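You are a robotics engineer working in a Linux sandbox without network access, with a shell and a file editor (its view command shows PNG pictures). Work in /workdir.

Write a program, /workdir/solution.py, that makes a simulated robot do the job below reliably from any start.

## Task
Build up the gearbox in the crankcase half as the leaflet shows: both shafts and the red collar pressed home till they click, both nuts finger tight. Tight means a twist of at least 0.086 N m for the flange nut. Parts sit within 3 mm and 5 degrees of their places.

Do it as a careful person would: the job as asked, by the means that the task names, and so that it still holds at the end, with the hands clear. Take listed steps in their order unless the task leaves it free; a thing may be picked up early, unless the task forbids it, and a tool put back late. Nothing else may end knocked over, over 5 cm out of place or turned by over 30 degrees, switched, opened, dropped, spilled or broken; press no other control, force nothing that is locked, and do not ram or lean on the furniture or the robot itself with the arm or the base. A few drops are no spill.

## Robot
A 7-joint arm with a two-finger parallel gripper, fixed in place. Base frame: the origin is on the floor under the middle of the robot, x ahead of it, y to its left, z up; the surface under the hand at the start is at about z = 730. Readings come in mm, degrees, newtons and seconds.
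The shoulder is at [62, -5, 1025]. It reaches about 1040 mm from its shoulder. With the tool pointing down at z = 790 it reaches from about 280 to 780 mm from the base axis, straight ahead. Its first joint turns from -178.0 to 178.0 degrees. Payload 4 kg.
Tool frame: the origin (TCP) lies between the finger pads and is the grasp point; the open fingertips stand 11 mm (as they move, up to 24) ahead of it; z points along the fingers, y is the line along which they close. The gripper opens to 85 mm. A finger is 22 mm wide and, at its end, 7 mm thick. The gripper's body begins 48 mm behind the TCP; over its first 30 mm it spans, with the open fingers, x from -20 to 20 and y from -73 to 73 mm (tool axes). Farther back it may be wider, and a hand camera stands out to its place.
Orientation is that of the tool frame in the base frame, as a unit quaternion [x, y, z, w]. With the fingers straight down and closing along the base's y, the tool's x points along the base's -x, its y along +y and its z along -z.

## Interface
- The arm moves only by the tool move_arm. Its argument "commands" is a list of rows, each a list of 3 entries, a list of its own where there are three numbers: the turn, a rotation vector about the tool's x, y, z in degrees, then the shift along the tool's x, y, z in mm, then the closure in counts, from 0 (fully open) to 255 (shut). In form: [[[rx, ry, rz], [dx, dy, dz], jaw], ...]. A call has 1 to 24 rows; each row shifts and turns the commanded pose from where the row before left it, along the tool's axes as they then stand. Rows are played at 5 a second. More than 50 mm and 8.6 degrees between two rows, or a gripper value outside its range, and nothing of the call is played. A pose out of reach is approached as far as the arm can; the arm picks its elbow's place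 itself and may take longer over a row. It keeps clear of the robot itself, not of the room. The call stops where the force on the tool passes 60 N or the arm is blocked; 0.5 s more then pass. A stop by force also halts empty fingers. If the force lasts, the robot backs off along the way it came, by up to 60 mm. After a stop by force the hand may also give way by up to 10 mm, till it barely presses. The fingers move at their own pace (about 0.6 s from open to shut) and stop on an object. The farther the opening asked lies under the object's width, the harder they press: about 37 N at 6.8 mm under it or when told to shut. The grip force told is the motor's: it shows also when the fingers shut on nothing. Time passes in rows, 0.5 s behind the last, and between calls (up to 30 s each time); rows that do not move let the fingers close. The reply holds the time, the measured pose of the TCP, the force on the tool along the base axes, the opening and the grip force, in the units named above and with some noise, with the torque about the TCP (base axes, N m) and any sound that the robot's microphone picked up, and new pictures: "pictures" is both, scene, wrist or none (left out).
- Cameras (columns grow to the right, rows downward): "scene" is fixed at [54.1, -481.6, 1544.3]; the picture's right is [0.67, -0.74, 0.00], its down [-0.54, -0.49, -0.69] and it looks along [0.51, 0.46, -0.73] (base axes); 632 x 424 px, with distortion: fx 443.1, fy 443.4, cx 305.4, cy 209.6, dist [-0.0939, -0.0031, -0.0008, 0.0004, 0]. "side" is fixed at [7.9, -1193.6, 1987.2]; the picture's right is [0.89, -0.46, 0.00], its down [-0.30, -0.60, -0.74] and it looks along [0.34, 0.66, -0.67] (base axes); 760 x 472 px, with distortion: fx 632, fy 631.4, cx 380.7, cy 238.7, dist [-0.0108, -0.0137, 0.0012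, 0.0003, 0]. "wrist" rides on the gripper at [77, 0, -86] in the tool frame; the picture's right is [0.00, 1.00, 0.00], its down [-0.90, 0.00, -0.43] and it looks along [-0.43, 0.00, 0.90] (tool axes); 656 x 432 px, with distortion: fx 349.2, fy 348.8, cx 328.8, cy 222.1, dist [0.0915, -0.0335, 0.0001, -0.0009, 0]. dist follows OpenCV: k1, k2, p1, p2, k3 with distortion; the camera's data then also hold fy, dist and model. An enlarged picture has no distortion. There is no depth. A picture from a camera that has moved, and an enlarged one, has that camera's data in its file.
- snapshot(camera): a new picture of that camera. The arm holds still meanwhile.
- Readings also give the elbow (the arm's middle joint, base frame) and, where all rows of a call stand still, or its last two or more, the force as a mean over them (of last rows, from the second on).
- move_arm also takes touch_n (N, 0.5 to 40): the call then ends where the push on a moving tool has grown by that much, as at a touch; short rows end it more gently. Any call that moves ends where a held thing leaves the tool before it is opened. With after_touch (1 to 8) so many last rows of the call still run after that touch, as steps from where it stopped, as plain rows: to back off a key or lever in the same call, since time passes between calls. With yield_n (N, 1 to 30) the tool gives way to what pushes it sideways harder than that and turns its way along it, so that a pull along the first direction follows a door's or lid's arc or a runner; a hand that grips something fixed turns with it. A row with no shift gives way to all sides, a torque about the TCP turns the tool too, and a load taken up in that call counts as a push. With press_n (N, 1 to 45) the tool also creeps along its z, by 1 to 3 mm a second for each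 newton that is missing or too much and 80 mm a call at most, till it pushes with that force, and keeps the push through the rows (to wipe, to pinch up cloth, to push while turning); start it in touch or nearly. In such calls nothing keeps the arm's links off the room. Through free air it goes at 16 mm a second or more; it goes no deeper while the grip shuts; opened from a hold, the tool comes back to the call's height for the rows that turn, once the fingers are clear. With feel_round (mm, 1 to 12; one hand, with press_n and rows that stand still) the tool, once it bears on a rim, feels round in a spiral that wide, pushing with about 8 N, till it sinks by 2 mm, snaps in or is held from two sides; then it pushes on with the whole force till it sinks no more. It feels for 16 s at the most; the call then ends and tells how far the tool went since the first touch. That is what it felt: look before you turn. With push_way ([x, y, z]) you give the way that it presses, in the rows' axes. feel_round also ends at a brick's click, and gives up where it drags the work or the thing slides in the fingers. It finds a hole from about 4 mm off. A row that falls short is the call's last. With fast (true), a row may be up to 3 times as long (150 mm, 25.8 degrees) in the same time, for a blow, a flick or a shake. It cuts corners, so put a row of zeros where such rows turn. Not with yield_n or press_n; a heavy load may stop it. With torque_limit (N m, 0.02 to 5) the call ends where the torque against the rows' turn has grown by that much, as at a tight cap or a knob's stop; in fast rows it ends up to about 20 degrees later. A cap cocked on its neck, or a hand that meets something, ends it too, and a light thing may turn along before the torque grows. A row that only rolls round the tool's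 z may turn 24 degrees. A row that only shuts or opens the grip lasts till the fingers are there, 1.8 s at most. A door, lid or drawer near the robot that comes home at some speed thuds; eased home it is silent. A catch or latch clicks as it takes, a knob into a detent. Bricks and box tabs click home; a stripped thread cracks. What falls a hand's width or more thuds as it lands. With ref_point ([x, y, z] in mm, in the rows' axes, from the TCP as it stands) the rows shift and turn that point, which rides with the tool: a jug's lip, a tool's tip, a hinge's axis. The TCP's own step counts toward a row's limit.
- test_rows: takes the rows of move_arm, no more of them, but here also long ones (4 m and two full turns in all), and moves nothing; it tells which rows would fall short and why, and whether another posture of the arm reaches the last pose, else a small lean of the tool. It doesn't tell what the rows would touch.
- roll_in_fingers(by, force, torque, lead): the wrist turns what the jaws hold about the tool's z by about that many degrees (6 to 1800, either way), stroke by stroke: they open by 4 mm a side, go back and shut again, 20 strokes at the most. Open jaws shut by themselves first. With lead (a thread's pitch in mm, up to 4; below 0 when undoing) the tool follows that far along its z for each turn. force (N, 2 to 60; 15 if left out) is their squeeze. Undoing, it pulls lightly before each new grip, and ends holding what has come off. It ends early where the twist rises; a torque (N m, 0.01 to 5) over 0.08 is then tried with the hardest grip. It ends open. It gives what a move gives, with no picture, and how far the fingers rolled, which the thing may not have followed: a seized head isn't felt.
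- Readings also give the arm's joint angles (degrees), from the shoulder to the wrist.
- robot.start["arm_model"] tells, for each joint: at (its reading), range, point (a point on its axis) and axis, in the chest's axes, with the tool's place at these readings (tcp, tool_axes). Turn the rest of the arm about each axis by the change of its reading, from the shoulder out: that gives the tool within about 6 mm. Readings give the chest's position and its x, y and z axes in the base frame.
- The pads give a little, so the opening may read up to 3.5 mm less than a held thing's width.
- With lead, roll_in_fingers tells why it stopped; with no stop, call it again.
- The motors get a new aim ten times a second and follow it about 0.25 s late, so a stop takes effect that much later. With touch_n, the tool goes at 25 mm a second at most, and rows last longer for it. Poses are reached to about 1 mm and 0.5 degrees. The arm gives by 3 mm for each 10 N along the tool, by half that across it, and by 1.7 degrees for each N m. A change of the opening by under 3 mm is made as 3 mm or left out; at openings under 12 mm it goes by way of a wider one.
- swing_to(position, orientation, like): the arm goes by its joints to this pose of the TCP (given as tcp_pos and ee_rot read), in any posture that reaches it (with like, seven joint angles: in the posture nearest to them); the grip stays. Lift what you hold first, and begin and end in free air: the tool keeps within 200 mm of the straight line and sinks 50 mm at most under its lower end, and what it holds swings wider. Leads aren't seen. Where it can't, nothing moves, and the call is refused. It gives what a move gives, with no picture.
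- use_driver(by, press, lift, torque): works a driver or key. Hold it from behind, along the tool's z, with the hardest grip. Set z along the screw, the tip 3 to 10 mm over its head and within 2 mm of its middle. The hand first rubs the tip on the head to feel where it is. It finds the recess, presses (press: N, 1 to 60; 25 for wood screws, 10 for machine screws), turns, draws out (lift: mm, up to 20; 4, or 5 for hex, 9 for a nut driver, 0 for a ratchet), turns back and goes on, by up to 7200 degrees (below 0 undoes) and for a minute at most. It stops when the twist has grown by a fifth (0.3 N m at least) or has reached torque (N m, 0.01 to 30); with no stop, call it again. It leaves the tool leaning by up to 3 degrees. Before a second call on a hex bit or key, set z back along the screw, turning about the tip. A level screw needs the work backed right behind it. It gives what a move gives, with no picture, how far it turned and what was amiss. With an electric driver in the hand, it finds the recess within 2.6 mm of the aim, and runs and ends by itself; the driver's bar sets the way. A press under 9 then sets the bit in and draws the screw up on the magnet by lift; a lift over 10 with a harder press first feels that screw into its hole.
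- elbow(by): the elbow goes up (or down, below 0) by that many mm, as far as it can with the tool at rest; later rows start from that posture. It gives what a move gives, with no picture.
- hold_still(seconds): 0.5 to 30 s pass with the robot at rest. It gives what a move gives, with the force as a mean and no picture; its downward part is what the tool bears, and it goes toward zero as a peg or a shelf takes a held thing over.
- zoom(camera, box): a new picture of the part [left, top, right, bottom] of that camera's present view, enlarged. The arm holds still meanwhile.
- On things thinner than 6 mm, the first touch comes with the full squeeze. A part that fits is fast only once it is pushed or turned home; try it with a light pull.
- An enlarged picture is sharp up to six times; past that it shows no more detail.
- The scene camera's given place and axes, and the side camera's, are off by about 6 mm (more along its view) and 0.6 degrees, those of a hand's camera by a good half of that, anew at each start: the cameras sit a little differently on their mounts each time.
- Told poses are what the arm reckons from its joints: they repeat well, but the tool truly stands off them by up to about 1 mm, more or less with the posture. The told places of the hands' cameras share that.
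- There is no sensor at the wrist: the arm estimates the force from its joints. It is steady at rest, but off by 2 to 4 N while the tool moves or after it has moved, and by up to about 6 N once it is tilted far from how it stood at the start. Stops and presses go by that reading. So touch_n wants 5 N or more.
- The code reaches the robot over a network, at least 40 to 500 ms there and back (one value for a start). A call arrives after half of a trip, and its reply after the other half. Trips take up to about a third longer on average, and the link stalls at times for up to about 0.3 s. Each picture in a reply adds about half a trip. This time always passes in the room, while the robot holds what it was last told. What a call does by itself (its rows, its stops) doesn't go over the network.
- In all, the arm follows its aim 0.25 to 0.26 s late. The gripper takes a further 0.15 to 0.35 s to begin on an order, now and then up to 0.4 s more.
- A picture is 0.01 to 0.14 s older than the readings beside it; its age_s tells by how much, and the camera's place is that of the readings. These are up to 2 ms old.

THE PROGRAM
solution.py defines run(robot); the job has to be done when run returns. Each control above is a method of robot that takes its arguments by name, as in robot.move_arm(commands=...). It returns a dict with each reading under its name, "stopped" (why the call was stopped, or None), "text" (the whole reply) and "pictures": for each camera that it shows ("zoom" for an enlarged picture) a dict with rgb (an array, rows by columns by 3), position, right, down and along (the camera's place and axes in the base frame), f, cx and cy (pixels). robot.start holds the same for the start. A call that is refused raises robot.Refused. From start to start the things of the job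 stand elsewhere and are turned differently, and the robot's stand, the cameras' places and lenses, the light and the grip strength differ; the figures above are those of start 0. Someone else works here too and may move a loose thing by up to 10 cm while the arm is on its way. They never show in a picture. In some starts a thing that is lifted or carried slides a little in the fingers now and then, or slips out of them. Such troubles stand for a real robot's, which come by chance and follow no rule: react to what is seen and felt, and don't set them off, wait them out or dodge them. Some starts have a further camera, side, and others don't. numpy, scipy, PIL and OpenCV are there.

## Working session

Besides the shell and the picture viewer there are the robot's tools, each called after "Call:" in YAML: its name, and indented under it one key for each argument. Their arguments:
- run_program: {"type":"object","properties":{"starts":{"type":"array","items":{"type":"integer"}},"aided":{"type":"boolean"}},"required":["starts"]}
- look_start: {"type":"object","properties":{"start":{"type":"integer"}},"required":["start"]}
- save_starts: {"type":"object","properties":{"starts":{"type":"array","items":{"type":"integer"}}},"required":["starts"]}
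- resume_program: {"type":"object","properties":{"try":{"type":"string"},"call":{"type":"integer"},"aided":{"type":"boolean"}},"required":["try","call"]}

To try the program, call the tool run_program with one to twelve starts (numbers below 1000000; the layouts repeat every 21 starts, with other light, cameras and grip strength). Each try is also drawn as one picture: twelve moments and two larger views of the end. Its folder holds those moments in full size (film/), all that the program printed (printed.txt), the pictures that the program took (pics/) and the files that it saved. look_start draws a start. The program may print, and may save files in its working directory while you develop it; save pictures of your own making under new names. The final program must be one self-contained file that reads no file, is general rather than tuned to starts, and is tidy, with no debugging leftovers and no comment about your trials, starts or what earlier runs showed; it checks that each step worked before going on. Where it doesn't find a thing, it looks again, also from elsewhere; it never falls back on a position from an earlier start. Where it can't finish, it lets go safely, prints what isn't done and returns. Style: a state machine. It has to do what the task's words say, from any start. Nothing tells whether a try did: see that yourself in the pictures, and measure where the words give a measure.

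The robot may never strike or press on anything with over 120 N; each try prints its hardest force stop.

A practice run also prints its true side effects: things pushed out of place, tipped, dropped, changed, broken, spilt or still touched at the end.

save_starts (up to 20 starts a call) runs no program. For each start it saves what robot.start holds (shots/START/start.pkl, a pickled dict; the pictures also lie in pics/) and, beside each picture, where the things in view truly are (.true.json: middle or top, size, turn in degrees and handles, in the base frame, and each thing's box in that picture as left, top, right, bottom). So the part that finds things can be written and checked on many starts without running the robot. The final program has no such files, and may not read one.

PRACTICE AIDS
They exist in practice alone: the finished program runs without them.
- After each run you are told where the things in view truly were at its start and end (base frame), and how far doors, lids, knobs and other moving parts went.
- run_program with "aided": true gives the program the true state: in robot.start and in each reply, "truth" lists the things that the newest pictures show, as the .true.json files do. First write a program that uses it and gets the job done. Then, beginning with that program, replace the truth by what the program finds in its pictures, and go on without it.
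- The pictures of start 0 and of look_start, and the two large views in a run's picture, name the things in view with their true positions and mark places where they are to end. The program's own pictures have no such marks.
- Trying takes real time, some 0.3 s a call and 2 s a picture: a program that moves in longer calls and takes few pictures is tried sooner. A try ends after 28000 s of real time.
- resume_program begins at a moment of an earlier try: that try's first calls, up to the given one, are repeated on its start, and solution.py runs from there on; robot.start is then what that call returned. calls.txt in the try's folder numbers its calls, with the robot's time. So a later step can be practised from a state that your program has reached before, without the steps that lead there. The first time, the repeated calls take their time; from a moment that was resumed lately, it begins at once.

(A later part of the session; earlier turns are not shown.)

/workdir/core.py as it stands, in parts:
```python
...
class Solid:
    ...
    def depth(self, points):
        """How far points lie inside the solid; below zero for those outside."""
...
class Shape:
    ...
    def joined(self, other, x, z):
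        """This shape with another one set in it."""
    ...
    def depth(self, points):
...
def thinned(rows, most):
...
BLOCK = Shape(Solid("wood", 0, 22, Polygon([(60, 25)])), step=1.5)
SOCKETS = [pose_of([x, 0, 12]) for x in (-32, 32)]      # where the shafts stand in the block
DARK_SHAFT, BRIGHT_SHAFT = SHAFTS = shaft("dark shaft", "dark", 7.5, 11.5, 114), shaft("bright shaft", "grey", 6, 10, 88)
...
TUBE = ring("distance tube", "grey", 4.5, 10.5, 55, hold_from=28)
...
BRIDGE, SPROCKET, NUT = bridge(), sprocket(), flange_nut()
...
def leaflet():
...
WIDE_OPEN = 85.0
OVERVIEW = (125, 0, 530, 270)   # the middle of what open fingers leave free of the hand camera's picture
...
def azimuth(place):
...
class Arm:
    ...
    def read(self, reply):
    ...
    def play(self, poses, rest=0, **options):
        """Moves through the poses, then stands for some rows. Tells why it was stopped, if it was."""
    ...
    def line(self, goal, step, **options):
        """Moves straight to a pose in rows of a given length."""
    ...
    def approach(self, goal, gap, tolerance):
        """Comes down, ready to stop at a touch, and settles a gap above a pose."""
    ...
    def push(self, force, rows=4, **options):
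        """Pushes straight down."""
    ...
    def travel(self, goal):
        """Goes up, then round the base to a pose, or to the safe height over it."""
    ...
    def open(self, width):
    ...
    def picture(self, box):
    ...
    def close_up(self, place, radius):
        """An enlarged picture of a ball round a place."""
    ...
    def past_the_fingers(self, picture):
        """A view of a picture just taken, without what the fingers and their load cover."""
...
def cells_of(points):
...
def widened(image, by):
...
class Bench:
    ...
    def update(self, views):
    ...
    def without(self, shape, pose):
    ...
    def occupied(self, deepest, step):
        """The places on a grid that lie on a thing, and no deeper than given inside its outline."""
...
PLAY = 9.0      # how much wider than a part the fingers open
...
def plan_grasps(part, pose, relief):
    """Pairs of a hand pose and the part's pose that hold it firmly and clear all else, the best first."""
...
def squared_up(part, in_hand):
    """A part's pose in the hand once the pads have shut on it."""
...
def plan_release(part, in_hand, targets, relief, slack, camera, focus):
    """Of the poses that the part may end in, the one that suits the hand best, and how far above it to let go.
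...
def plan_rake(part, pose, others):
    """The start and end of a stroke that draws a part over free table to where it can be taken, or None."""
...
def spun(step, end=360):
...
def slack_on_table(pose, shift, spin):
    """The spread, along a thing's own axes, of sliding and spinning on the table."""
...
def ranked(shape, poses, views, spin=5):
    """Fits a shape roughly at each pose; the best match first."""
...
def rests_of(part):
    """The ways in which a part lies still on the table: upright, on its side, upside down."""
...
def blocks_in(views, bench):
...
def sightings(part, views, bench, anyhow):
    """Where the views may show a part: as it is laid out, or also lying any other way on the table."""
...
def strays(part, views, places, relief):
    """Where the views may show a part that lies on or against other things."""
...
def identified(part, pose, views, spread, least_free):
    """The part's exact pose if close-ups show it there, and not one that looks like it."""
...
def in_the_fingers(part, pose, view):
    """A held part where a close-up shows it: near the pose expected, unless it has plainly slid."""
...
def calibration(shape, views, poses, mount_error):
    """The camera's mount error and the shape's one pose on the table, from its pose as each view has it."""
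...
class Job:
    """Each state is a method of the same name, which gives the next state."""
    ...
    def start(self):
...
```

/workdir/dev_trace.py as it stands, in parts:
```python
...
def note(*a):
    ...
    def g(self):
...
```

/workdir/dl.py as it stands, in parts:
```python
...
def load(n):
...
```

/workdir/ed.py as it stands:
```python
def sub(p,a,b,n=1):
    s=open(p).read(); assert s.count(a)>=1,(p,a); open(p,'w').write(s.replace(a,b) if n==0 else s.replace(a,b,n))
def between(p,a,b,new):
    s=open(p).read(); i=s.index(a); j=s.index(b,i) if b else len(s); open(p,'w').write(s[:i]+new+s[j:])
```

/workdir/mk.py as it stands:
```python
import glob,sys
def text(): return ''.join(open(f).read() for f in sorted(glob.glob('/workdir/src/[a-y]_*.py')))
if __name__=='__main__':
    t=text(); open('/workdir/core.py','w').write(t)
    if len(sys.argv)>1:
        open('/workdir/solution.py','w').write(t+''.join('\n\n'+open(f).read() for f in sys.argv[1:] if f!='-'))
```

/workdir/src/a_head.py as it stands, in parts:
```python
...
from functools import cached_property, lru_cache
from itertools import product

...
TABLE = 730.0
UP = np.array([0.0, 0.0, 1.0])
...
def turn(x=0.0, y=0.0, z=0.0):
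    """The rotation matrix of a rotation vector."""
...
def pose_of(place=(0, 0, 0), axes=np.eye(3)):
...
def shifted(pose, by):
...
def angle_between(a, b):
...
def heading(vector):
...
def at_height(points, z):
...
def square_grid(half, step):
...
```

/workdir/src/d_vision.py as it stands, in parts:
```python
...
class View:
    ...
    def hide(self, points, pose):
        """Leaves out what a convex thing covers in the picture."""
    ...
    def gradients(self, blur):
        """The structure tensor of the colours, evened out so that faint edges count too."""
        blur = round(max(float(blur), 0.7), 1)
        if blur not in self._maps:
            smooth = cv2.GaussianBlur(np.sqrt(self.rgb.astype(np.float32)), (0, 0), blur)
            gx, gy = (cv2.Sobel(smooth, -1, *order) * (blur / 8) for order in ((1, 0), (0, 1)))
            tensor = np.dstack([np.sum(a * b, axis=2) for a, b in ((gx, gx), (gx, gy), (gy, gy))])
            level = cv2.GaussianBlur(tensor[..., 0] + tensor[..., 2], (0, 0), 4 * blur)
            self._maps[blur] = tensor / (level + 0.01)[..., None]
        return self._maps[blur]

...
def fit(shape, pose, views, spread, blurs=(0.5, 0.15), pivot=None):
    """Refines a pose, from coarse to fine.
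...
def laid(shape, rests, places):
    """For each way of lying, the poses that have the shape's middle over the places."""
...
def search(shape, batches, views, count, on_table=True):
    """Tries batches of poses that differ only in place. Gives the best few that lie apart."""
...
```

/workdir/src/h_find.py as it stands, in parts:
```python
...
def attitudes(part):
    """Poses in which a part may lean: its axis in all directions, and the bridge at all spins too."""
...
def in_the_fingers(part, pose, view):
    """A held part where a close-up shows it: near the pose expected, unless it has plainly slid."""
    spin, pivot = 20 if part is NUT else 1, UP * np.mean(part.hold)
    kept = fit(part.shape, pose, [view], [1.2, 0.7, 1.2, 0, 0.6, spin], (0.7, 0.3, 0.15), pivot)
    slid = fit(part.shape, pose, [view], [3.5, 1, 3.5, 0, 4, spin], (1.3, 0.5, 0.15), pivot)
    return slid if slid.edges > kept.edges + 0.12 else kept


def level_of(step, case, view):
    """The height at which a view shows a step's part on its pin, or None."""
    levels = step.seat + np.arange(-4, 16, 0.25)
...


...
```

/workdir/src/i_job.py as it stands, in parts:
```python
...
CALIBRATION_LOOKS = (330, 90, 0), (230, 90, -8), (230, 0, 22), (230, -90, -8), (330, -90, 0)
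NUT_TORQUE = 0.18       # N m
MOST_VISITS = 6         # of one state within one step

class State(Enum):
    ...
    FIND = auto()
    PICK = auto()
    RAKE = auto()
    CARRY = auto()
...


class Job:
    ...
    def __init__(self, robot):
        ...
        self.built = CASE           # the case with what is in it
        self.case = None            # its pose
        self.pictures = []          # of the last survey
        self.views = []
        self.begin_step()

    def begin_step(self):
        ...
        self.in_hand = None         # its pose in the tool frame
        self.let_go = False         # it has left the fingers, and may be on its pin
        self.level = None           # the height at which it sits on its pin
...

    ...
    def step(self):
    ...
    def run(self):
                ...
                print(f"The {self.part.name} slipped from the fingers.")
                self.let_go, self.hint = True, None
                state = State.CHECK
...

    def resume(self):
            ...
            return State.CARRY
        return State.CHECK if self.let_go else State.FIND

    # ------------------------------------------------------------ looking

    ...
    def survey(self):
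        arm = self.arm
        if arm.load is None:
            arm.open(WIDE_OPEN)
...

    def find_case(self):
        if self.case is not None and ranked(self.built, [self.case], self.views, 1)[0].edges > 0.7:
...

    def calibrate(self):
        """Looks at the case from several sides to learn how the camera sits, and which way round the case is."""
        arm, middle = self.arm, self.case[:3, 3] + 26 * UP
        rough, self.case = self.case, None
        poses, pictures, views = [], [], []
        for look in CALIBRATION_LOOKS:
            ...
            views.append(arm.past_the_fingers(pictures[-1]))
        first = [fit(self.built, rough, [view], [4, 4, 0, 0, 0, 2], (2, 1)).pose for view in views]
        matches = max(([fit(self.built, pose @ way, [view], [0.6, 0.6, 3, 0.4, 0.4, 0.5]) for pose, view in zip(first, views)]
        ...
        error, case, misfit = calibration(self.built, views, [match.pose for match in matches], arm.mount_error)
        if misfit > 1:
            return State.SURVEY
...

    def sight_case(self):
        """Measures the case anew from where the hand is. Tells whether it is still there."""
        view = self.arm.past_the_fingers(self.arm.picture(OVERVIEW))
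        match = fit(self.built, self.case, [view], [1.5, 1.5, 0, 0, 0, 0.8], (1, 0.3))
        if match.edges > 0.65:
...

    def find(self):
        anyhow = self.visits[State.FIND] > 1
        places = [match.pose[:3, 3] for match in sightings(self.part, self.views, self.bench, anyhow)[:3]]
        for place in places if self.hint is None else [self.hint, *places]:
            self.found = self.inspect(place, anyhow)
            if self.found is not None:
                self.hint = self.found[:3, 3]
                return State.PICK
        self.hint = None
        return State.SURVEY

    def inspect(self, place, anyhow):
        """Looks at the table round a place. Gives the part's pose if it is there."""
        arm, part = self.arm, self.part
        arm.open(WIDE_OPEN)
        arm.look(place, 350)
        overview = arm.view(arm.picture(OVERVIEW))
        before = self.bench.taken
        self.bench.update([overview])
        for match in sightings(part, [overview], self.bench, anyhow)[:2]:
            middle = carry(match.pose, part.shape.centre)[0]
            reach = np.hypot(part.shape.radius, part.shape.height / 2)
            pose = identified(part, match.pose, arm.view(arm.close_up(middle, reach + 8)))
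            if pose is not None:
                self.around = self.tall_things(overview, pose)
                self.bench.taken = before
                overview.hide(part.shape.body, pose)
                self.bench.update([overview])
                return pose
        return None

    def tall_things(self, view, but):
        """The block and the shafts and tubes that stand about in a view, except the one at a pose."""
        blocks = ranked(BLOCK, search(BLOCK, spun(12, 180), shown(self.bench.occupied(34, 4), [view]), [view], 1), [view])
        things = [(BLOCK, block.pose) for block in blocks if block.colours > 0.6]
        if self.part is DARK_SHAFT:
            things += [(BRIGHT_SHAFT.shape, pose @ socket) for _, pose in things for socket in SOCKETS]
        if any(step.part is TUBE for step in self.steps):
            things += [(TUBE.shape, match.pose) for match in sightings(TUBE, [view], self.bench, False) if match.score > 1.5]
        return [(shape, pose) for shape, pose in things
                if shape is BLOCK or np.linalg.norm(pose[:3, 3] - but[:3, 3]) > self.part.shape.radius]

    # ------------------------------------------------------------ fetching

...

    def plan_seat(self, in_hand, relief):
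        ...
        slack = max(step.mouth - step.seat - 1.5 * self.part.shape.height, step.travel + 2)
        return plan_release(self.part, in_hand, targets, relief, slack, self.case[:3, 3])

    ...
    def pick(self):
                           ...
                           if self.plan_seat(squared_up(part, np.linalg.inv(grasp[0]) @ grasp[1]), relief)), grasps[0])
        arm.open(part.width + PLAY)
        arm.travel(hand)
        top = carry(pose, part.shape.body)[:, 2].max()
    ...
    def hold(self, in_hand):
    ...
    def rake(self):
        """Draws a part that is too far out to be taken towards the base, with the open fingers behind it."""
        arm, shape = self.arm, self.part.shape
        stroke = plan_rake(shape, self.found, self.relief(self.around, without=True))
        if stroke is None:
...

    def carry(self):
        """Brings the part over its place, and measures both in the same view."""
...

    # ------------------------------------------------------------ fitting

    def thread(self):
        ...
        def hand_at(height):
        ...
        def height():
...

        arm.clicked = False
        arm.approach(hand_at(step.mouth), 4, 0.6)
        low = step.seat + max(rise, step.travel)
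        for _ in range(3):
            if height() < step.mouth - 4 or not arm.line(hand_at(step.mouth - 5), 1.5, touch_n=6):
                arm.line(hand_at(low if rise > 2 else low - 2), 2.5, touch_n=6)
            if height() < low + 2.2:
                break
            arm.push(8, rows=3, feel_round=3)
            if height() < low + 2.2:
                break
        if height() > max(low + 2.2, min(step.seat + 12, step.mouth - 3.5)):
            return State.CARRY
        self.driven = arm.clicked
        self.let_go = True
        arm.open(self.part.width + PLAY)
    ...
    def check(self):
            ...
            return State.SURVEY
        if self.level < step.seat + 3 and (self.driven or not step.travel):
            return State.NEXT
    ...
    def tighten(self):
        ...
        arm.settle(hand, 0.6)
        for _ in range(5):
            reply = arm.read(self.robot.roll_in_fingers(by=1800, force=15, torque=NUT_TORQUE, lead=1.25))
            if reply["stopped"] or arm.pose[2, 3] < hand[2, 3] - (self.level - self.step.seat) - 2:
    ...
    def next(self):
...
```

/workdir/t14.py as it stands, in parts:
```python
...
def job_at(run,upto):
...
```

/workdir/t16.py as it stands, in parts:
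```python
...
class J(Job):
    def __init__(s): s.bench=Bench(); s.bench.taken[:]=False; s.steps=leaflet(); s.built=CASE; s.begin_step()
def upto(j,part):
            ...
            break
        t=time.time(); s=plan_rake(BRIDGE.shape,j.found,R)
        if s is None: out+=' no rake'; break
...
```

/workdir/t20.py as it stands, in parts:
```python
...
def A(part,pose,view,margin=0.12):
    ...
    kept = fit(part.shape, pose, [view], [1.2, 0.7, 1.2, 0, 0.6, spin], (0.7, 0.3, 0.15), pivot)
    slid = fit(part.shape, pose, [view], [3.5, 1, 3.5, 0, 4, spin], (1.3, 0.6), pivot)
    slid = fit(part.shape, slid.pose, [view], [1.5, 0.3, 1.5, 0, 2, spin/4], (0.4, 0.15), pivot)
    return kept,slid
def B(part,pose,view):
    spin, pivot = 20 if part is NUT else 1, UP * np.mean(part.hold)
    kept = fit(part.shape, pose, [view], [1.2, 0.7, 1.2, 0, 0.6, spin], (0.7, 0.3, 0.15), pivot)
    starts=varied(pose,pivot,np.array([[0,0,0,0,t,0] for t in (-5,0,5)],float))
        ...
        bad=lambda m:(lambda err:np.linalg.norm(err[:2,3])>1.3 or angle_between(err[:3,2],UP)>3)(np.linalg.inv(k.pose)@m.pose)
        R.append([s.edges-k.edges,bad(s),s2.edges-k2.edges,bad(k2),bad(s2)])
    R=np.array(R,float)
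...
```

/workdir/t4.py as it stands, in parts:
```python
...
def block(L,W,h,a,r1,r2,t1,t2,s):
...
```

```bash
cd /workdir && python3 - <<'EOF'
from ed import *
p='src/i_job.py'
sub(p,"    PICK = auto()\n","    RUMMAGE = auto()\n    PICK = auto()\n")
sub(p,"NUT_TORQUE =","RUMMAGE_LOOKS = (0, 11), (90, -8), (-90, -8)\nNUT_TORQUE =")
sub(p,"MOST_VISITS = 6 ","MOST_VISITS = 8 ")
between(p,"    def find_case(self):","    def calibrate(self):",'''    def assemblies(self):
        """What the case may look like now."""
        return [self.built.joined(self.part.shape, self.step.x, self.step.seat)] * self.let_go + [self.built]

    def find_case(self):
        if self.case is not None and any(match.edges > 0.7 for shape in self.assemblies()
                                         for match in ranked(shape, [self.case], self.views, 1)):
            return self.resume()
        places = self.bench.occupied(120, 4)
        places = places[np.linalg.norm(places - [600, 0, TABLE], axis=1) < 330]
        matches = [(match, shape) for shape in self.assemblies()
                   for match in ranked(shape, search(shape, laid(shape, spun(10), places), self.views, 3), self.views)]
        self.case = None
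        if not matches:
            return State.SURVEY
        self.rough_case = max(matches, key=lambda entry: entry[0].score)
        return State.CALIBRATE

''')
sub(p,'''        arm, middle = self.arm, self.case[:3, 3] + 26 * UP
        rough, self.case = self.case, None
''','''        arm, (rough, shape) = self.arm, self.rough_case
        middle = rough.pose[:3, 3] + 26 * UP
''')
between(p,"        first = [fit(self.built, rough","        if misfit > 1:",'''        first = [fit(shape, rough.pose, [view], [5, 5, 0, 0, 0, 2], (2, 1)).pose for view in views]
        ways = ([fit(shape, pose @ way, [view], [0.8, 0.8, 4, 0.4, 0.4, 0.5]) for pose, view in zip(first, views)]
                for way in spun(180))
        matches = max(ways, key=lambda matches: sum(match.score for match in matches))
        if min(match.edges for match in matches) < 0.6:
            return State.SURVEY
        error, case, misfit = calibration(shape, views, [match.pose for match in matches], arm.mount_error)
''')
sub(p,"        self.case = None            # its pose\n","        self.case = None            # its pose\n        self.rough_case = None      # its match and its shape in the survey\n")
between(p,"        match = fit(self.built, self.case, [view], [1.5","    def find(self):",'''        match = max((fit(shape, self.case, [view], [3, 3, 0, 0, 0, 1], (1.5, 0.7, 0.3)) for shape in self.assemblies()),
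                    key=lambda match: match.edges)
        if match.edges > 0.65:
            self.case = match.pose
        return match.edges > 0.65

''')
between(p,"    def find(self):","    # ------------------------------------------------------------ fetching",'''    def find(self):
        anyhow = self.visits[State.FIND] > 1
        places = [match.pose[:3, 3] for match in sightings(self.part, self.views, self.bench, anyhow)[:3]]
        for place in places if self.hint is None else [self.hint, *places]:
            self.found = self.inspect(place, anyhow)
            if self.found is not None:
                self.hint = self.found[:3, 3]
                return State.PICK
        self.hint = None
        return State.RUMMAGE if self.visits[State.SURVEY] else State.SURVEY

    def inspect(self, place, anyhow):
        """Looks at the table round a place. Gives the part's pose if it is there."""
        arm, part = self.arm, self.part
        arm.open(WIDE_OPEN)
        arm.look(place, 350)
        overview = arm.view(arm.picture(OVERVIEW))
        before = self.bench.taken
        self.bench.update([overview])
        for match in sightings(part, [overview], self.bench, anyhow)[:2]:
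            in_block = part in SHAFTS and match.pose[2, 2] > 0.9
            pose = identified(part, match.pose, [self.close_view(match.pose)], slack_on_table(match.pose, 2, 2),
                              least_free=0 if in_block else 0.55)
            if pose is not None:
                self.around = self.tall_things([overview], pose)
                self.bench.taken = before
                overview.hide(part.shape.body, pose)
                self.bench.update([overview])
                return pose
        return None

    def close_view(self, pose):
        shape = self.part.shape
        radius = np.hypot(shape.radius, shape.height / 2) + 8
        return self.arm.past_the_fingers(self.arm.close_up(carry(pose, shape.centre)[0], radius))

    def rummage(self):
        """Looks from several sides for a part that has fallen into the case, or on or against another thing."""
        arm, part = self.arm, self.part
        spots = [(self.case[:3, 3], 120 + part.shape.radius)]
        spots += [(match.pose[:3, 3], 36) for match in sightings(part, self.views, self.bench, True)[:2]]
        arm.open(WIDE_OPEN)
        for spot, half in spots:
            views = []
            for look in RUMMAGE_LOOKS:
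                arm.look(spot * [1, 1, 0] + (TABLE + 20) * UP, 250 + half, *look)
                views.append(arm.past_the_fingers(arm.picture(OVERVIEW)))
            self.around = [(BLOCK, block.pose) for block in blocks_in(views, self.bench)[:1] if block.colours > 0.6]
            places = at_height(square_grid(half, 6 if part is BRIDGE else 3) + spot[:2], TABLE)
            places = places[widened(self.bench.taken, 10)[cells_of(places)] > 0]
            matches = [match for match in strays(part, views, places, self.relief(self.around)) if self.is_loose(match.pose)]
            for match in matches[:2]:
                views = []
                for look in RUMMAGE_LOOKS:
                    arm.look(carry(match.pose, part.shape.centre)[0], 230 + part.shape.radius, *look)
                    views.append(self.close_view(match.pose))
                self.found = identified(part, match.pose, views, [1, 1, 1, 3, 3, 3], least_free=0)
                if self.found is not None and self.is_loose(self.found):
                    return State.PICK
        return State.SURVEY

    def is_loose(self, pose):
        """Whether the part can lie at a pose, which it cannot where the table or the gearbox is."""
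        points = carry(np.linalg.inv(self.case) @ pose, thinned(self.part.shape.body, 400))
        inside = np.max([solid.depth(points) for solid in self.built.solids], axis=0) > -0.5
        return inside.mean() < 0.35 and points[:, 2].min() > -3

    def tall_things(self, views, but):
        """The block and the shafts and tubes that stand about, except the one at a pose."""
        things = [(BLOCK, block.pose) for block in blocks_in(views, self.bench)[:1] if block.colours > 0.6]
        if self.part is DARK_SHAFT:
            things += [(BRIGHT_SHAFT.shape, pose @ socket) for _, pose in things for socket in SOCKETS]
        if any(step.part is TUBE for step in self.steps):
            things += [(TUBE.shape, match.pose) for match in sightings(TUBE, views, self.bench, False) if match.score > 2.2]
        return [(shape, pose) for shape, pose in things
                if shape is BLOCK or np.linalg.norm(pose[:3, 3] - but[:3, 3]) > self.part.shape.radius]

''')
between(p,"        return plan_release(self.part, in_hand, targets, relief, slack,","        arm.open(part.width + PLAY)\n        arm.travel(hand)",'''        return plan_release(self.part, in_hand, targets, relief, slack, self.arm.mount[:3, 3], self.case[:3, 3])

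    def plan_set_down(self, in_hand, relief, spot, rest):
        targets = pose_of(spot, turn(z=azimuth(spot) + 90)) @ spun(30) @ rest
        return plan_release(self.part, in_hand, targets, relief, 2, self.arm.mount[:3, 3], spot)

    def free_spot(self):
        shape = self.part.shape
        return self.bench.free_spot(max(shape.radius, shape.height / 2), self.arm.pose[:3, 3])

    def choose_grasp(self, relief):
        """The best grasp that serves to fit the part; else one that serves to lay it down better."""
        part, spot = self.part, self.free_spot()
        grasps = [(hand, pose, squared_up(part, np.linalg.inv(hand) @ pose))
                  for hand, pose in plan_grasps(part, self.found, relief)]
        choices = chain((grasp for grasp in grasps if self.plan_seat(grasp[2], relief)),
                        (grasp for rest in rests_of(part)[:2] for grasp in grasps
                         if self.plan_set_down(grasp[2], relief, spot, rest)))
        return next(choices, None)

    def pick(self):
        arm, part = self.arm, self.part
        grasp = self.choose_grasp(self.relief(self.around, without=True))
        if grasp is None:
            return State.RAKE
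        hand, pose, _ = grasp
''')
sub('src/a_head.py',"import product","import chain, product")
sub(p,'''        arm, shape = self.arm, self.part.shape
        stroke = plan_rake(shape, self.found,''','''        arm = self.arm
        stroke = plan_rake(self.part, self.found,''')
between(p,"    def carry(self):","    # ------------------------------------------------------------ fitting",'''    def measure_hold(self):
        """Measures how the part sits in the fingers."""
        arm, shape = self.arm, self.part.shape
        pose = arm.pose @ self.in_hand
        view = arm.view(arm.close_up(carry(pose, shape.centre)[0], 0.6 * max(shape.radius, shape.height / 2) + 18))
        match = in_the_fingers(self.part, pose, view)
        if match.edges > 0.7 and match.colours > 0.4:
            self.hold(np.linalg.inv(arm.pose) @ match.pose)

    def carry(self):
        """Brings the part over its place, and measures both there."""
        arm = self.arm
        plan = self.plan_seat(self.in_hand, self.relief())
        if plan is None or self.misses > 2:
            return State.SET_DOWN
        if self.misses:     # the part shows more plainly against the bare table
            arm.look(self.free_spot(), 200)
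            self.measure_hold()
        arm.travel(plan[0] @ np.linalg.inv(self.in_hand))
        if not self.sight_case() and self.visits[State.CARRY] == 1:
            return State.SURVEY
        self.measure_hold()
        return State.THREAD

    def set_down(self):
        arm, relief, spot = self.arm, self.relief(), self.free_spot()
        plan = next(filter(None, (self.plan_set_down(self.in_hand, relief, spot, rest)
                                  for rest in rests_of(self.part))), None)
        if plan is None:
            raise Blocked
        hand = plan[0] @ np.linalg.inv(self.in_hand)
        arm.travel(hand)
        arm.approach(hand, 10, 1.5)
        arm.line(shifted(hand, -4 * UP), 1.5, touch_n=6)
        arm.open(self.part.width + PLAY)
        self.hint, self.misses = spot, 0
        return State.FIND

''')
between(p,"        arm.clicked = False\n        arm.approach(hand_at","        self.driven = arm.clicked\n        self.let_go",'''        arm.clicked = False
        self.misses += 1
        entered, low = step.mouth - 3.5, step.seat + max(rise, step.travel)
        arm.approach(hand_at(step.mouth), 4, 0.6)
        arm.line(hand_at(step.mouth - 5), 1.5, touch_n=6)
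        if height() > entered:
            arm.push(8, rows=3, feel_round=3)
        if height() > entered:
            return State.CARRY
        for _ in range(2):
            if height() > low + 1:
                down = low - 2 * (rise < 2) - height()
                arm.line(shifted(arm.pose, UP * down), 2.5, touch_n=6)
        self.misses = 0
''')
sub(p,"        self.let_go = False         #","        self.misses = 0             # how often it has not gone onto its pin in this hold\n        self.let_go = False         #")
sub(p,"self.let_go, self.hint = True, None","self.let_go, self.hint, self.misses = True, None, 0")
sub(p,"self.level < step.seat + 3 and","self.level < step.seat + 4 and")
between(p,"        for _ in range(5):\n            reply = arm.read(self.robot.roll","        return State.CHECK\n\n    def next",'''        stops = 0
        for _ in range(7):
            reply = arm.read(self.robot.roll_in_fingers(by=1800, force=15, torque=NUT_TORQUE, lead=1.25))
            stops = stops + 1 if "torque asked for" in str(reply["stopped"]) else 0
            self.driven = stops == 2
            if self.driven or arm.pose[2, 3] < hand[2, 3] - (self.level - self.step.seat) - 3:
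                break
''')
EOF
cat /tmp/bash_jobs.1000/5c3242012b32/stdout
```

```text
(no output)
```

```bash
cat /tmp/bash_jobs.1000/5c3242012b32/stdout; ps aux | grep t20 | head -3; free -m
```

```text
agent     4927  0.6  0.0   4320   356 ?        S    04:36   0:00 grep t20
               total        used        free      shared  buff/cache   available
Mem:            3984        3898          86          13          33          86
Swap:              0           0           0
```

```bash
pkill -f t20.py; sleep 2; cd /workdir && python3 - <<'EOF'
from ed import *
sub('src/d_vision.py',"        blur = round(max(float(blur), 0.7), 1)\n","        blur = 0.7 * 1.25 ** max(round(np.log(blur / 0.7) / np.log(1.25)), 0)\n")
sub('t20.py',"        R.append(","        v._maps.clear(); R.append(")
EOF
python3 mk.py; (OMP_NUM_THREADS=1 timeout 550 python3 t20.py 2>&1 | grep -v "^end")
```

```text
A 0.19 [(0, 0, 7), (0.04, 0, 8), (0.08, 0, 9), (0.12, 0, 9)]
B 0.25 [(0, 1, 5), (0.04, 1, 6), (0.08, 1, 6), (0.12, 0, 7)]
```

```bash
cd /workdir && python3 - <<'EOF'
from ed import *
between('src/h_find.py',"    slid = fit(part.shape, pose, [view], [3.5","def level_of",'''    slid = fit(part.shape, pose, [view], [3.5, 1, 3.5, 0, 4, spin], (1.3, 0.6), pivot)
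    slid = fit(part.shape, slid.pose, [view], [1.5, 0.3, 1.5, 0, 2, spin / 4], (0.4, 0.15), pivot)
    return slid if slid.edges > kept.edges + 0.06 else kept


''')
sub('t16.py',"plan_rake(BRIDGE.shape,j.found,R)","plan_rake(BRIDGE,j.found,R)")
sub('t16.py',"def __init__(s): s.bench","def __init__(s): s.arm=type('A',(),dict(mount=pose_of([77,0,-86]),pose=pose_of([500,0,900])))(); s.bench")
EOF
cat > dev_drop.py <<'EOF'
_carry = Job.carry
def carry_with_drops(self):
    if not hasattr(self, 'dice'):
        self.dice = np.random.default_rng(int(abs(self.robot.start['pictures']['wrist']['f']) * 1000) + DROP_SEED)
    if self.visits[State.CARRY] == 1 and self.dice.random() < DROP_RATE(self.part):
        plan = self.plan_seat(self.in_hand, self.relief())
        if plan is not None:
            off = self.case[:3, :3] @ [self.dice.uniform(-110, 110) - self.step.x, self.dice.uniform(-75, 75), 0]
            self.arm.travel(shifted(plan[0], off) @ np.linalg.inv(self.in_hand))
            note('DROP', self.part.name)
            self.arm.open(self.part.width + 15)
            self.arm.play([], rest=8)
            raise Slipped
    return _carry(self)
Job.carry = carry_with_drops
DROP_SEED = 1
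def DROP_RATE(part): return 0.35
EOF
python3 mk.py dev_trace.py dev_drop.py dev_log.py; cat > t21.py <<'EOF'
from t17 import *
for run in ('015_start1','015_start7','015_start12'):
    t=time.time(); j,r=job_at(run,30); old=pickle.load(open(f'runs/{run}/job.pkl','rb'))
    print(run,j.arm.mount_error[:3,3],old[1][:3,3],j.case[:2,3],old[4][:2,3],round(time.time()-t))
    if run=='015_start1':
        blk=blocks_in(j.views,j.bench)[0]; print('block',blk.pose[:2,3],blk.edges,blk.colours,[(round(m.score,2),m.pose[:2,3].round()) for m in sightings(TUBE,j.views,j.bench,False)])
        while j.part is not BRIDGE:
            if j.part not in SHAFTS: j.bench.taken=j.bench.without(j.part.shape,sightings(j.part,j.views,j.bench,False)[0].pose)
            j.next()
        j.found=pose_of([832,426,730],turn(z=-81)); j.around=[(BLOCK,blk.pose)]; j.bench.taken=j.bench.without(BRIDGE.shape,j.found); j.bench.taken[380:480,580:680]=False
        for it in range(4):
            R=j.relief(j.around,True); t=time.time(); g=j.choose_grasp(R)
            if g: print('grasp',g[0][:3,2:].T); break
            s=plan_rake(BRIDGE,j.found,R); d=(s[1]-s[0])[:3,3]; print('rake',d,s[0][:3,2],round(time.time()-t,1))
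            j.found=pose_of(j.found[:3,3]+d*(1-10/np.linalg.norm(d)),turn(z=heading(d)+90)); print(j.found[:2,3],heading(d)+90)
for p in dict.fromkeys(s.part for s in leaflet()): print(p.name[:12],[(round(angle_between(r[:3,2],UP),1),round(r[2,3],1)) for r in rests_of(p)],len(attitudes(p)),end='; ')
EOF
python3 t21.py 2>&1 | sed 's/np.float[0-9]*//g'
```

```text
end 30 move_arm
015_start1 [ 0.86 -0.66 -6.52] [ 0.76 -0.73 -6.55] [674.5  -2.9] [674.56  -2.9 ] 5
block [653.18 260.07] 1.6649356 0.8329547 [((3.52), array([429., 440.])), ((3.26), array([ 458., -182.])), ((2.5), array([430., 426.])), ((2.1), array([858., 285.]))]
rake [-84.98   1.65   0.  ] [ 0.82 -0.02 -0.57] 0.5
[757.01 427.45] 268.89050559785335
grasp [[  0.05   0.59  -0.81]
 [755.95 421.31 756.53]]
end 30 move_arm
015_start7 [-0.4   0.58  1.51] [-0.35  1.12  1.41] [624.38 126.83] [624.43 126.85] 11
end 30 move_arm
015_start12 [ 0.42  1.13 -4.63] [ 0.23  1.67 -4.81] [597.54 -65.67] [597.59 -65.55] 5
dark shaft [((0.0), (0.0)), ((92.2), (12.1))] 294; bright shaft [((0.0), (0.0)), ((93.2), (10.9))] 294; red ringed b [((0.0), (0.0)), ((90.0), (15.5))] 172; red ringed d [((0.0), (0.0))] 172; yellow ringe [((0.0), (0.0))] 172; yellow ringe [((0.0), (0.0))] 172; green ringed [((0.0), (0.0))] 172; green ringed [((0.0), (0.0))] 172; blue ringed  [((0.0), (0.0))] 172; blue ringed  [((0.0), (0.0))] 172; distance tub [((0.0), (0.0)), ((90.0), (10.5))] 172; small spacer [((0.0), (0.0)), ((90.0), (9.5))] 172; large spacer [((0.0), (0.0)), ((90.0), (13.0))] 172; bearing brid [((0.0), (0.0))] 600; oil seal [((0.0), (0.0))] 172; flange nut [((0.0), (0.0)), ((97.0), (8.6)), ((180.0), (12.0))] 294; front sprock [((0.0), (0.0))] 172; red collar [((0.0), (0.0)), ((90.0), (12.5))] 172; 
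```

Call:
run_program:
  starts: [2,4,6,7,9,11]

```text
start 2: the program ran to its end; ended at 1732 s after 818 calls; force stops 0; side effects: none; picture: runs/016_start2/film.png
truly, at the start (base frame, mm): crankcase half middle [618.0, -23.0, 787.0], turned -91.0 degrees; red ringed bright gear middle [520.0, -172.0, 736.0], turned 64.0 degrees; red ringed dark gear middle [626.0, 156.0, 736.0], turned -89.0 degrees; yellow ringed bright gear middle [448.0, -39.0, 736.0], turned 121.0 degrees; yellow ringed dark gear middle [449.0, -192.0, 736.0], turned 7.0 degrees; green ringed bright gear middle [702.0, -236.0, 736.0], turned -99.0 degrees; green ringed dark gear middle [431.0, 104.0, 736.0], turned -106.0 degrees; blue ringed bright gear middle [794.0, 203.0, 736.0], turned -16.0 degrees; blue ringed dark gear middle [763.0, -370.0, 736.0], turned 154.0 degrees; small bronze spacer middle [687.0, -180.0, 735.0], turned -126.0 degrees; large bronze spacer middle [426.0, 372.0, 735.0], turned 31.0 degrees; distance tube middle [809.0, 29.0, 757.0], turned -91.0 degrees; distance tube middle [658.0, -345.0, 757.0], turned -69.0 degrees; bearing bridge middle [733.0, -34.0, 735.0], turned 94.0 degrees; black oil seal middle [587.0, -178.0, 734.0], turned -89.0 degrees; front sprocket middle [586.0, -371.0, 735.0], turned -125.0 degrees
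truly, at the end (base frame, mm): crankcase half middle [618.0, -23.0, 787.0], turned -91.0 degrees; red ringed bright gear middle [619.0, -2.0, 768.0], turned -131.0 degrees; red ringed dark gear middle [618.0, -44.0, 768.0], turned 13.0 degrees; yellow ringed bright gear middle [619.0, -2.0, 780.0], turned 31.0 degrees; yellow ringed dark gear middle [618.0, -44.0, 780.0], turned 58.0 degrees; green ringed bright gear middle [656.0, -26.0, 752.0], turned 65.0 degrees; green ringed dark gear middle [431.0, 104.0, 736.0], turned -106.0 degrees; blue ringed bright gear middle [794.0, 203.0, 736.0], turned -16.0 degrees; blue ringed dark gear middle [763.0, -370.0, 736.0], turned 154.0 degrees; small bronze spacer middle [687.0, -180.0, 735.0], turned -126.0 degrees; large bronze spacer middle [426.0, 372.0, 735.0], turned 31.0 degrees; distance tube middle [809.0, 29.0, 757.0], turned -91.0 degrees; distance tube middle [658.0, -345.0, 757.0], turned -69.0 degrees; bearing bridge middle [733.0, -34.0, 735.0], turned 94.0 degrees; black oil seal middle [587.0, -178.0, 734.0], turned -89.0 degrees; front sprocket middle [586.0, -371.0, 735.0], turned -125.0 degrees
The yellow ringed bright gear slipped from the fingers.
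The yellow ringed dark gear slipped from the fingers.
The green ringed bright gear slipped from the fingers.
Not done: green ringed bright gear, green ringed dark gear, blue ringed bright gear, blue ringed dark gear, distance tube, distance tube, small spacer, large spacer, bearing bridge, oil seal, flange nut, flange nut, front sprocket, red collar

start 4: the program ran to its end; ended at 2561 s after 1507 calls; force stops 0; side effects: none; picture: runs/016_start4/film.png
truly, at the start (base frame, mm): crankcase half middle [621.0, -15.0, 787.0], turned -89.0 degrees; red ringed bright gear middle [518.0, -21.0, 736.0], turned -8.0 degrees; red ringed dark gear middle [758.0, 345.0, 736.0], turned -123.0 degrees; yellow ringed bright gear middle [619.0, 239.0, 736.0], turned 59.0 degrees; yellow ringed dark gear middle [608.0, -182.0, 736.0], turned -164.0 degrees; green ringed bright gear middle [391.0, -32.0, 736.0], turned -94.0 degrees; green ringed dark gear middle [504.0, 53.0, 736.0], turned 100.0 degrees; blue ringed bright gear middle [486.0, 180.0, 736.0], turned 73.0 degrees; blue ringed dark gear middle [701.0, -277.0, 736.0], turned 75.0 degrees; small bronze spacer middle [457.0, -213.0, 735.0], turned -153.0 degrees; large bronze spacer middle [809.0, 274.0, 735.0], turned 89.0 degrees; distance tube middle [822.0, 140.0, 757.0], turned -54.0 degrees; distance tube middle [759.0, -303.0, 757.0], turned -58.0 degrees; bearing bridge middle [746.0, 13.0, 735.0], turned -83.0 degrees; black oil seal middle [539.0, -373.0, 734.0], turned -108.0 degrees; front sprocket middle [732.0, -197.0, 735.0], turned -40.0 degrees
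truly, at the end (base frame, mm): crankcase half middle [622.0, -15.0, 787.0], turned -89.0 degrees; red ringed bright gear middle [622.0, 6.0, 768.0], turned -161.0 degrees; red ringed dark gear middle [622.0, -36.0, 768.0], turned 144.0 degrees; yellow ringed bright gear middle [621.0, 6.0, 780.0], turned -53.0 degrees; yellow ringed dark gear middle [622.0, -36.0, 780.0], turned -97.0 degrees; green ringed bright gear middle [622.0, 6.0, 792.0], turned 8.0 degrees; green ringed dark gear middle [622.0, -36.0, 792.0], turned 172.0 degrees; blue ringed bright gear middle [621.0, 6.0, 804.0], turned 137.0 degrees; blue ringed dark gear middle [592.0, -77.0, 750.0], turned 42.0 degrees; small bronze spacer middle [457.0, -213.0, 735.0], turned -153.0 degrees; large bronze spacer middle [809.0, 274.0, 735.0], turned 89.0 degrees; distance tube middle [822.0, 140.0, 757.0], turned -54.0 degrees; distance tube middle [759.0, -303.0, 757.0], turned -58.0 degrees; bearing bridge middle [746.0, 13.0, 735.0], turned -83.0 degrees; black oil seal middle [539.0, -373.0, 734.0], turned -108.0 degrees; front sprocket middle [732.0, -197.0, 735.0], turned -40.0 degrees
The bright shaft slipped from the fingers.
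The yellow ringed bright gear slipped from the fingers.
The yellow ringed bright gear slipped from the fingers.
The yellow ringed dark gear slipped from the fingers.
The yellow ringed dark gear slipped from the fingers.
The green ringed bright gear slipped from the fingers.
The green ringed dark gear slipped from the fingers.
The blue ringed bright gear slipped from the fingers.
The blue ringed dark gear slipped from the fingers.
Not done: blue ringed dark gear, distance tube, distance tube, small spacer, large spacer, bearing bridge, oil seal, flange nut, flange nut, front sprocket, red collar

start 6: the program ran to its end; ended at 1707 s after 927 calls; force stops 0; side effects: none; picture: runs/016_start6/film.png
truly, at the start (base frame, mm): crankcase half middle [605.0, 1.0, 787.0], turned -91.0 degrees; red ringed bright gear middle [743.0, -220.0, 736.0], turned -137.0 degrees; red ringed dark gear middle [582.0, 358.0, 736.0], turned 143.0 degrees; yellow ringed bright gear middle [559.0, 249.0, 736.0], turned -141.0 degrees; yellow ringed dark gear middle [469.0, -189.0, 736.0], turned -13.0 degrees; green ringed bright gear middle [616.0, -279.0, 736.0], turned -169.0 degrees; green ringed dark gear middle [793.0, 186.0, 736.0], turned -83.0 degrees; blue ringed bright gear middle [427.0, 54.0, 736.0], turned -89.0 degrees; blue ringed dark gear middle [452.0, -82.0, 736.0], turned -86.0 degrees; small bronze spacer middle [743.0, -285.0, 735.0], turned 160.0 degrees; large bronze spacer middle [748.0, 314.0, 735.0], turned 123.0 degrees; distance tube middle [737.0, 85.0, 757.0], turned 40.0 degrees; distance tube middle [613.0, -399.0, 757.0], turned -92.0 degrees; bearing bridge middle [749.0, -63.0, 735.0], turned -84.0 degrees; black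 oil seal middle [565.0, -170.0, 734.0], turned 129.0 degrees; front sprocket middle [887.0, -298.0, 735.0], turned 78.0 degrees
truly, at the end (base frame, mm): crankcase half middle [605.0, 1.0, 787.0], turned -91.0 degrees; red ringed bright gear middle [606.0, 23.0, 768.0], turned -51.0 degrees; red ringed dark gear middle [606.0, -20.0, 768.0], turned -157.0 degrees; yellow ringed bright gear middle [606.0, 23.0, 780.0], turned -53.0 degrees; yellow ringed dark gear middle [605.0, -20.0, 780.0], turned 82.0 degrees; green ringed bright gear middle [606.0, 23.0, 792.0], turned -100.0 degrees; green ringed dark gear middle [605.0, -20.0, 792.0], turned -158.0 degrees; blue ringed bright gear middle [606.0, 22.0, 804.0], turned -14.0 degrees; blue ringed dark gear middle [572.0, -69.0, 750.0], turned -90.0 degrees; small bronze spacer middle [743.0, -285.0, 735.0], turned 160.0 degrees; large bronze spacer middle [748.0, 314.0, 735.0], turned 123.0 degrees; distance tube middle [737.0, 85.0, 757.0], turned 40.0 degrees; distance tube middle [613.0, -399.0, 757.0], turned -92.0 degrees; bearing bridge middle [749.0, -63.0, 735.0], turned -84.0 degrees; black oil seal middle [565.0, -170.0, 734.0], turned 129.0 degrees; front sprocket middle [887.0, -298.0, 735.0], turned 78.0 degrees
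The yellow ringed bright gear slipped from the fingers.
The yellow ringed dark gear slipped from the fingers.
The green ringed bright gear slipped from the fingers.
The blue ringed dark gear slipped from the fingers.
Not done: blue ringed dark gear, distance tube, distance tube, small spacer, large spacer, bearing bridge, oil seal, flange nut, flange nut, front sprocket, red collar

start 7: the program ran to its end; ended at 1210 s after 681 calls; force stops 0; side effects: none; picture: runs/016_start7/film.png
truly, at the start (base frame, mm): crankcase half middle [624.0, 128.0, 787.0], turned -180.0 degrees; red ringed bright gear middle [576.0, -19.0, 736.0], turned -44.0 degrees; red ringed dark gear middle [624.0, 363.0, 736.0], turned -91.0 degrees; yellow ringed bright gear middle [456.0, 362.0, 736.0], turned 75.0 degrees; yellow ringed dark gear middle [586.0, 264.0, 736.0], turned 20.0 degrees; green ringed bright gear middle [669.0, -27.0, 736.0], turned -33.0 degrees; green ringed dark gear middle [544.0, 400.0, 736.0], turned 44.0 degrees; blue ringed bright gear middle [774.0, 410.0, 736.0], turned 175.0 degrees; blue ringed dark gear middle [398.0, -204.0, 736.0], turned -91.0 degrees; small bronze spacer middle [570.0, -199.0, 735.0], turned 24.0 degrees; large bronze spacer middle [451.0, 98.0, 735.0], turned -167.0 degrees; distance tube middle [458.0, 424.0, 757.0], turned -142.0 degrees; distance tube middle [392.0, -17.0, 757.0], turned 137.0 degrees; bearing bridge middle [819.0, -67.0, 735.0], turned -86.0 degrees; black oil seal middle [621.0, -274.0, 734.0], turned 77.0 degrees; front sprocket middle [712.0, -132.0, 735.0], turned -78.0 degrees
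truly, at the end (base frame, mm): crankcase half middle [624.0, 128.0, 787.0], turned -180.0 degrees; red ringed bright gear middle [645.0, 128.0, 768.0], turned 31.0 degrees; red ringed dark gear middle [603.0, 128.0, 768.0], turned -86.0 degrees; yellow ringed bright gear middle [648.0, 128.0, 836.0], turned -47.0 degrees; yellow ringed dark gear middle [586.0, 264.0, 736.0], turned 20.0 degrees; green ringed bright gear middle [669.0, -27.0, 736.0], turned -33.0 degrees; green ringed dark gear middle [544.0, 400.0, 736.0], turned 44.0 degrees; blue ringed bright gear middle [774.0, 410.0, 736.0], turned 175.0 degrees; blue ringed dark gear middle [398.0, -204.0, 736.0], turned -91.0 degrees; small bronze spacer middle [570.0, -199.0, 735.0], turned 24.0 degrees; large bronze spacer middle [451.0, 98.0, 735.0], turned -167.0 degrees; distance tube middle [458.0, 424.0, 757.0], turned -142.0 degrees; distance tube middle [392.0, -17.0, 757.0], turned 137.0 degrees; bearing bridge middle [819.0, -67.0, 735.0], turned -86.0 degrees; black oil seal middle [621.0, -274.0, 734.0], turned 77.0 degrees; front sprocket middle [712.0, -132.0, 735.0], turned -78.0 degrees
The bright shaft slipped from the fingers.
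The yellow ringed bright gear slipped from the fingers.
Not done: yellow ringed bright gear, yellow ringed dark gear, green ringed bright gear, green ringed dark gear, blue ringed bright gear, blue ringed dark gear, distance tube, distance tube, small spacer, large spacer, bearing bridge, oil seal, flange nut, flange nut, front sprocket, red collar

start 9: the program ran to its end; ended at 2016 s after 1015 calls; force stops 0; side effects: none; picture: runs/016_start9/film.png
truly, at the start (base frame, mm): crankcase half middle [593.0, -144.0, 787.0], turned -84.0 degrees; red ringed bright gear middle [458.0, -366.0, 736.0], turned -94.0 degrees; red ringed dark gear middle [420.0, -186.0, 736.0], turned -139.0 degrees; yellow ringed bright gear middle [788.0, 138.0, 736.0], turned -84.0 degrees; yellow ringed dark gear middle [445.0, -463.0, 736.0], turned 144.0 degrees; green ringed bright gear middle [779.0, -398.0, 736.0], turned 52.0 degrees; green ringed dark gear middle [463.0, 66.0, 736.0], turned -145.0 degrees; blue ringed bright gear middle [564.0, 165.0, 736.0], turned 75.0 degrees; blue ringed dark gear middle [591.0, -512.0, 736.0], turned 164.0 degrees; small bronze spacer middle [694.0, -320.0, 735.0], turned 93.0 degrees; large bronze spacer middle [716.0, -9.0, 735.0], turned 36.0 degrees; distance tube middle [571.0, 11.0, 757.0], turned -148.0 degrees; distance tube middle [396.0, -369.0, 757.0], turned 84.0 degrees; bearing bridge middle [739.0, -163.0, 735.0], turned -90.0 degrees; black oil seal middle [674.0, -533.0, 734.0], turned 135.0 degrees; front sprocket middle [628.0, -426.0, 735.0], turned -167.0 degrees
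truly, at the end (base frame, mm): crankcase half middle [589.0, -142.0, 787.0], turned -86.0 degrees; red ringed bright gear middle [588.0, -121.0, 768.0], turned -9.0 degrees; red ringed dark gear middle [591.0, -163.0, 768.0], turned -159.0 degrees; yellow ringed bright gear middle [588.0, -121.0, 780.0], turned -71.0 degrees; yellow ringed dark gear middle [591.0, -163.0, 780.0], turned 118.0 degrees; green ringed bright gear middle [588.0, -122.0, 835.0], turned 102.0 degrees; green ringed dark gear middle [463.0, 66.0, 736.0], turned -145.0 degrees; blue ringed bright gear middle [564.0, 165.0, 736.0], turned 75.0 degrees; blue ringed dark gear middle [591.0, -512.0, 736.0], turned 164.0 degrees; small bronze spacer middle [694.0, -320.0, 735.0], turned 93.0 degrees; large bronze spacer middle [716.0, -9.0, 735.0], turned 36.0 degrees; distance tube middle [571.0, 11.0, 757.0], turned -148.0 degrees; distance tube middle [396.0, -369.0, 757.0], turned 84.0 degrees; bearing bridge middle [739.0, -163.0, 735.0], turned -90.0 degrees; black oil seal middle [674.0, -533.0, 734.0], turned 135.0 degrees; front sprocket middle [628.0, -426.0, 735.0], turned -167.0 degrees
The red ringed bright gear slipped from the fingers.
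The yellow ringed bright gear slipped from the fingers.
The yellow ringed dark gear slipped from the fingers.
The green ringed bright gear slipped from the fingers.
Not done: green ringed bright gear, green ringed dark gear, blue ringed bright gear, blue ringed dark gear, distance tube, distance tube, small spacer, large spacer, bearing bridge, oil seal, flange nut, flange nut, front sprocket, red collar

start 11: the program ran to its end; ended at 1496 s after 830 calls; force stops 0; side effects: none; picture: runs/016_start11/film.png
truly, at the start (base frame, mm): crankcase half middle [620.0, 27.0, 787.0], turned -88.0 degrees; red ringed bright gear middle [515.0, 68.0, 736.0], turned 79.0 degrees; red ringed dark gear middle [862.0, 380.0, 736.0], turned 103.0 degrees; yellow ringed bright gear middle [745.0, 382.0, 736.0], turned -105.0 degrees; yellow ringed dark gear middle [817.0, 153.0, 736.0], turned 56.0 degrees; green ringed bright gear middle [620.0, -149.0, 736.0], turned -33.0 degrees; green ringed dark gear middle [414.0, 307.0, 736.0], turned 8.0 degrees; blue ringed bright gear middle [569.0, 182.0, 736.0], turned -99.0 degrees; blue ringed dark gear middle [478.0, 131.0, 736.0], turned 99.0 degrees; small bronze spacer middle [495.0, -315.0, 735.0], turned -141.0 degrees; large bronze spacer middle [524.0, 391.0, 735.0], turned -159.0 degrees; distance tube middle [495.0, 208.0, 757.0], turned -146.0 degrees; distance tube middle [732.0, -101.0, 757.0], turned 151.0 degrees; bearing bridge middle [740.0, 50.0, 735.0], turned -90.0 degrees; black oil seal middle [490.0, -61.0, 734.0], turned 86.0 degrees; front sprocket middle [483.0, -131.0, 735.0], turned -13.0 degrees
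truly, at the end (base frame, mm): crankcase half middle [620.0, 27.0, 787.0], turned -88.0 degrees; red ringed bright gear middle [619.0, 48.0, 768.0], turned 162.0 degrees; red ringed dark gear middle [621.0, 6.0, 768.0], turned -1.0 degrees; yellow ringed bright gear middle [619.0, 48.0, 780.0], turned -159.0 degrees; yellow ringed dark gear middle [579.0, -14.0, 760.0], turned -17.0 degrees; green ringed bright gear middle [620.0, -149.0, 736.0], turned -33.0 degrees; green ringed dark gear middle [414.0, 307.0, 736.0], turned 8.0 degrees; blue ringed bright gear middle [569.0, 182.0, 736.0], turned -99.0 degrees; blue ringed dark gear middle [478.0, 131.0, 736.0], turned 99.0 degrees; small bronze spacer middle [495.0, -315.0, 735.0], turned -141.0 degrees; large bronze spacer middle [524.0, 391.0, 735.0], turned -159.0 degrees; distance tube middle [495.0, 208.0, 757.0], turned -146.0 degrees; distance tube middle [732.0, -101.0, 757.0], turned 151.0 degrees; bearing bridge middle [740.0, 50.0, 735.0], turned -90.0 degrees; black oil seal middle [490.0, -61.0, 734.0], turned 86.0 degrees; front sprocket middle [483.0, -131.0, 735.0], turned -13.0 degrees
The yellow ringed bright gear slipped from the fingers.
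The yellow ringed dark gear slipped from the fingers.
Not done: yellow ringed dark gear, green ringed bright gear, green ringed dark gear, blue ringed bright gear, blue ringed dark gear, distance tube, distance tube, small spacer, large spacer, bearing bridge, oil seal, flange nut, flange nut, front sprocket, red collar
```

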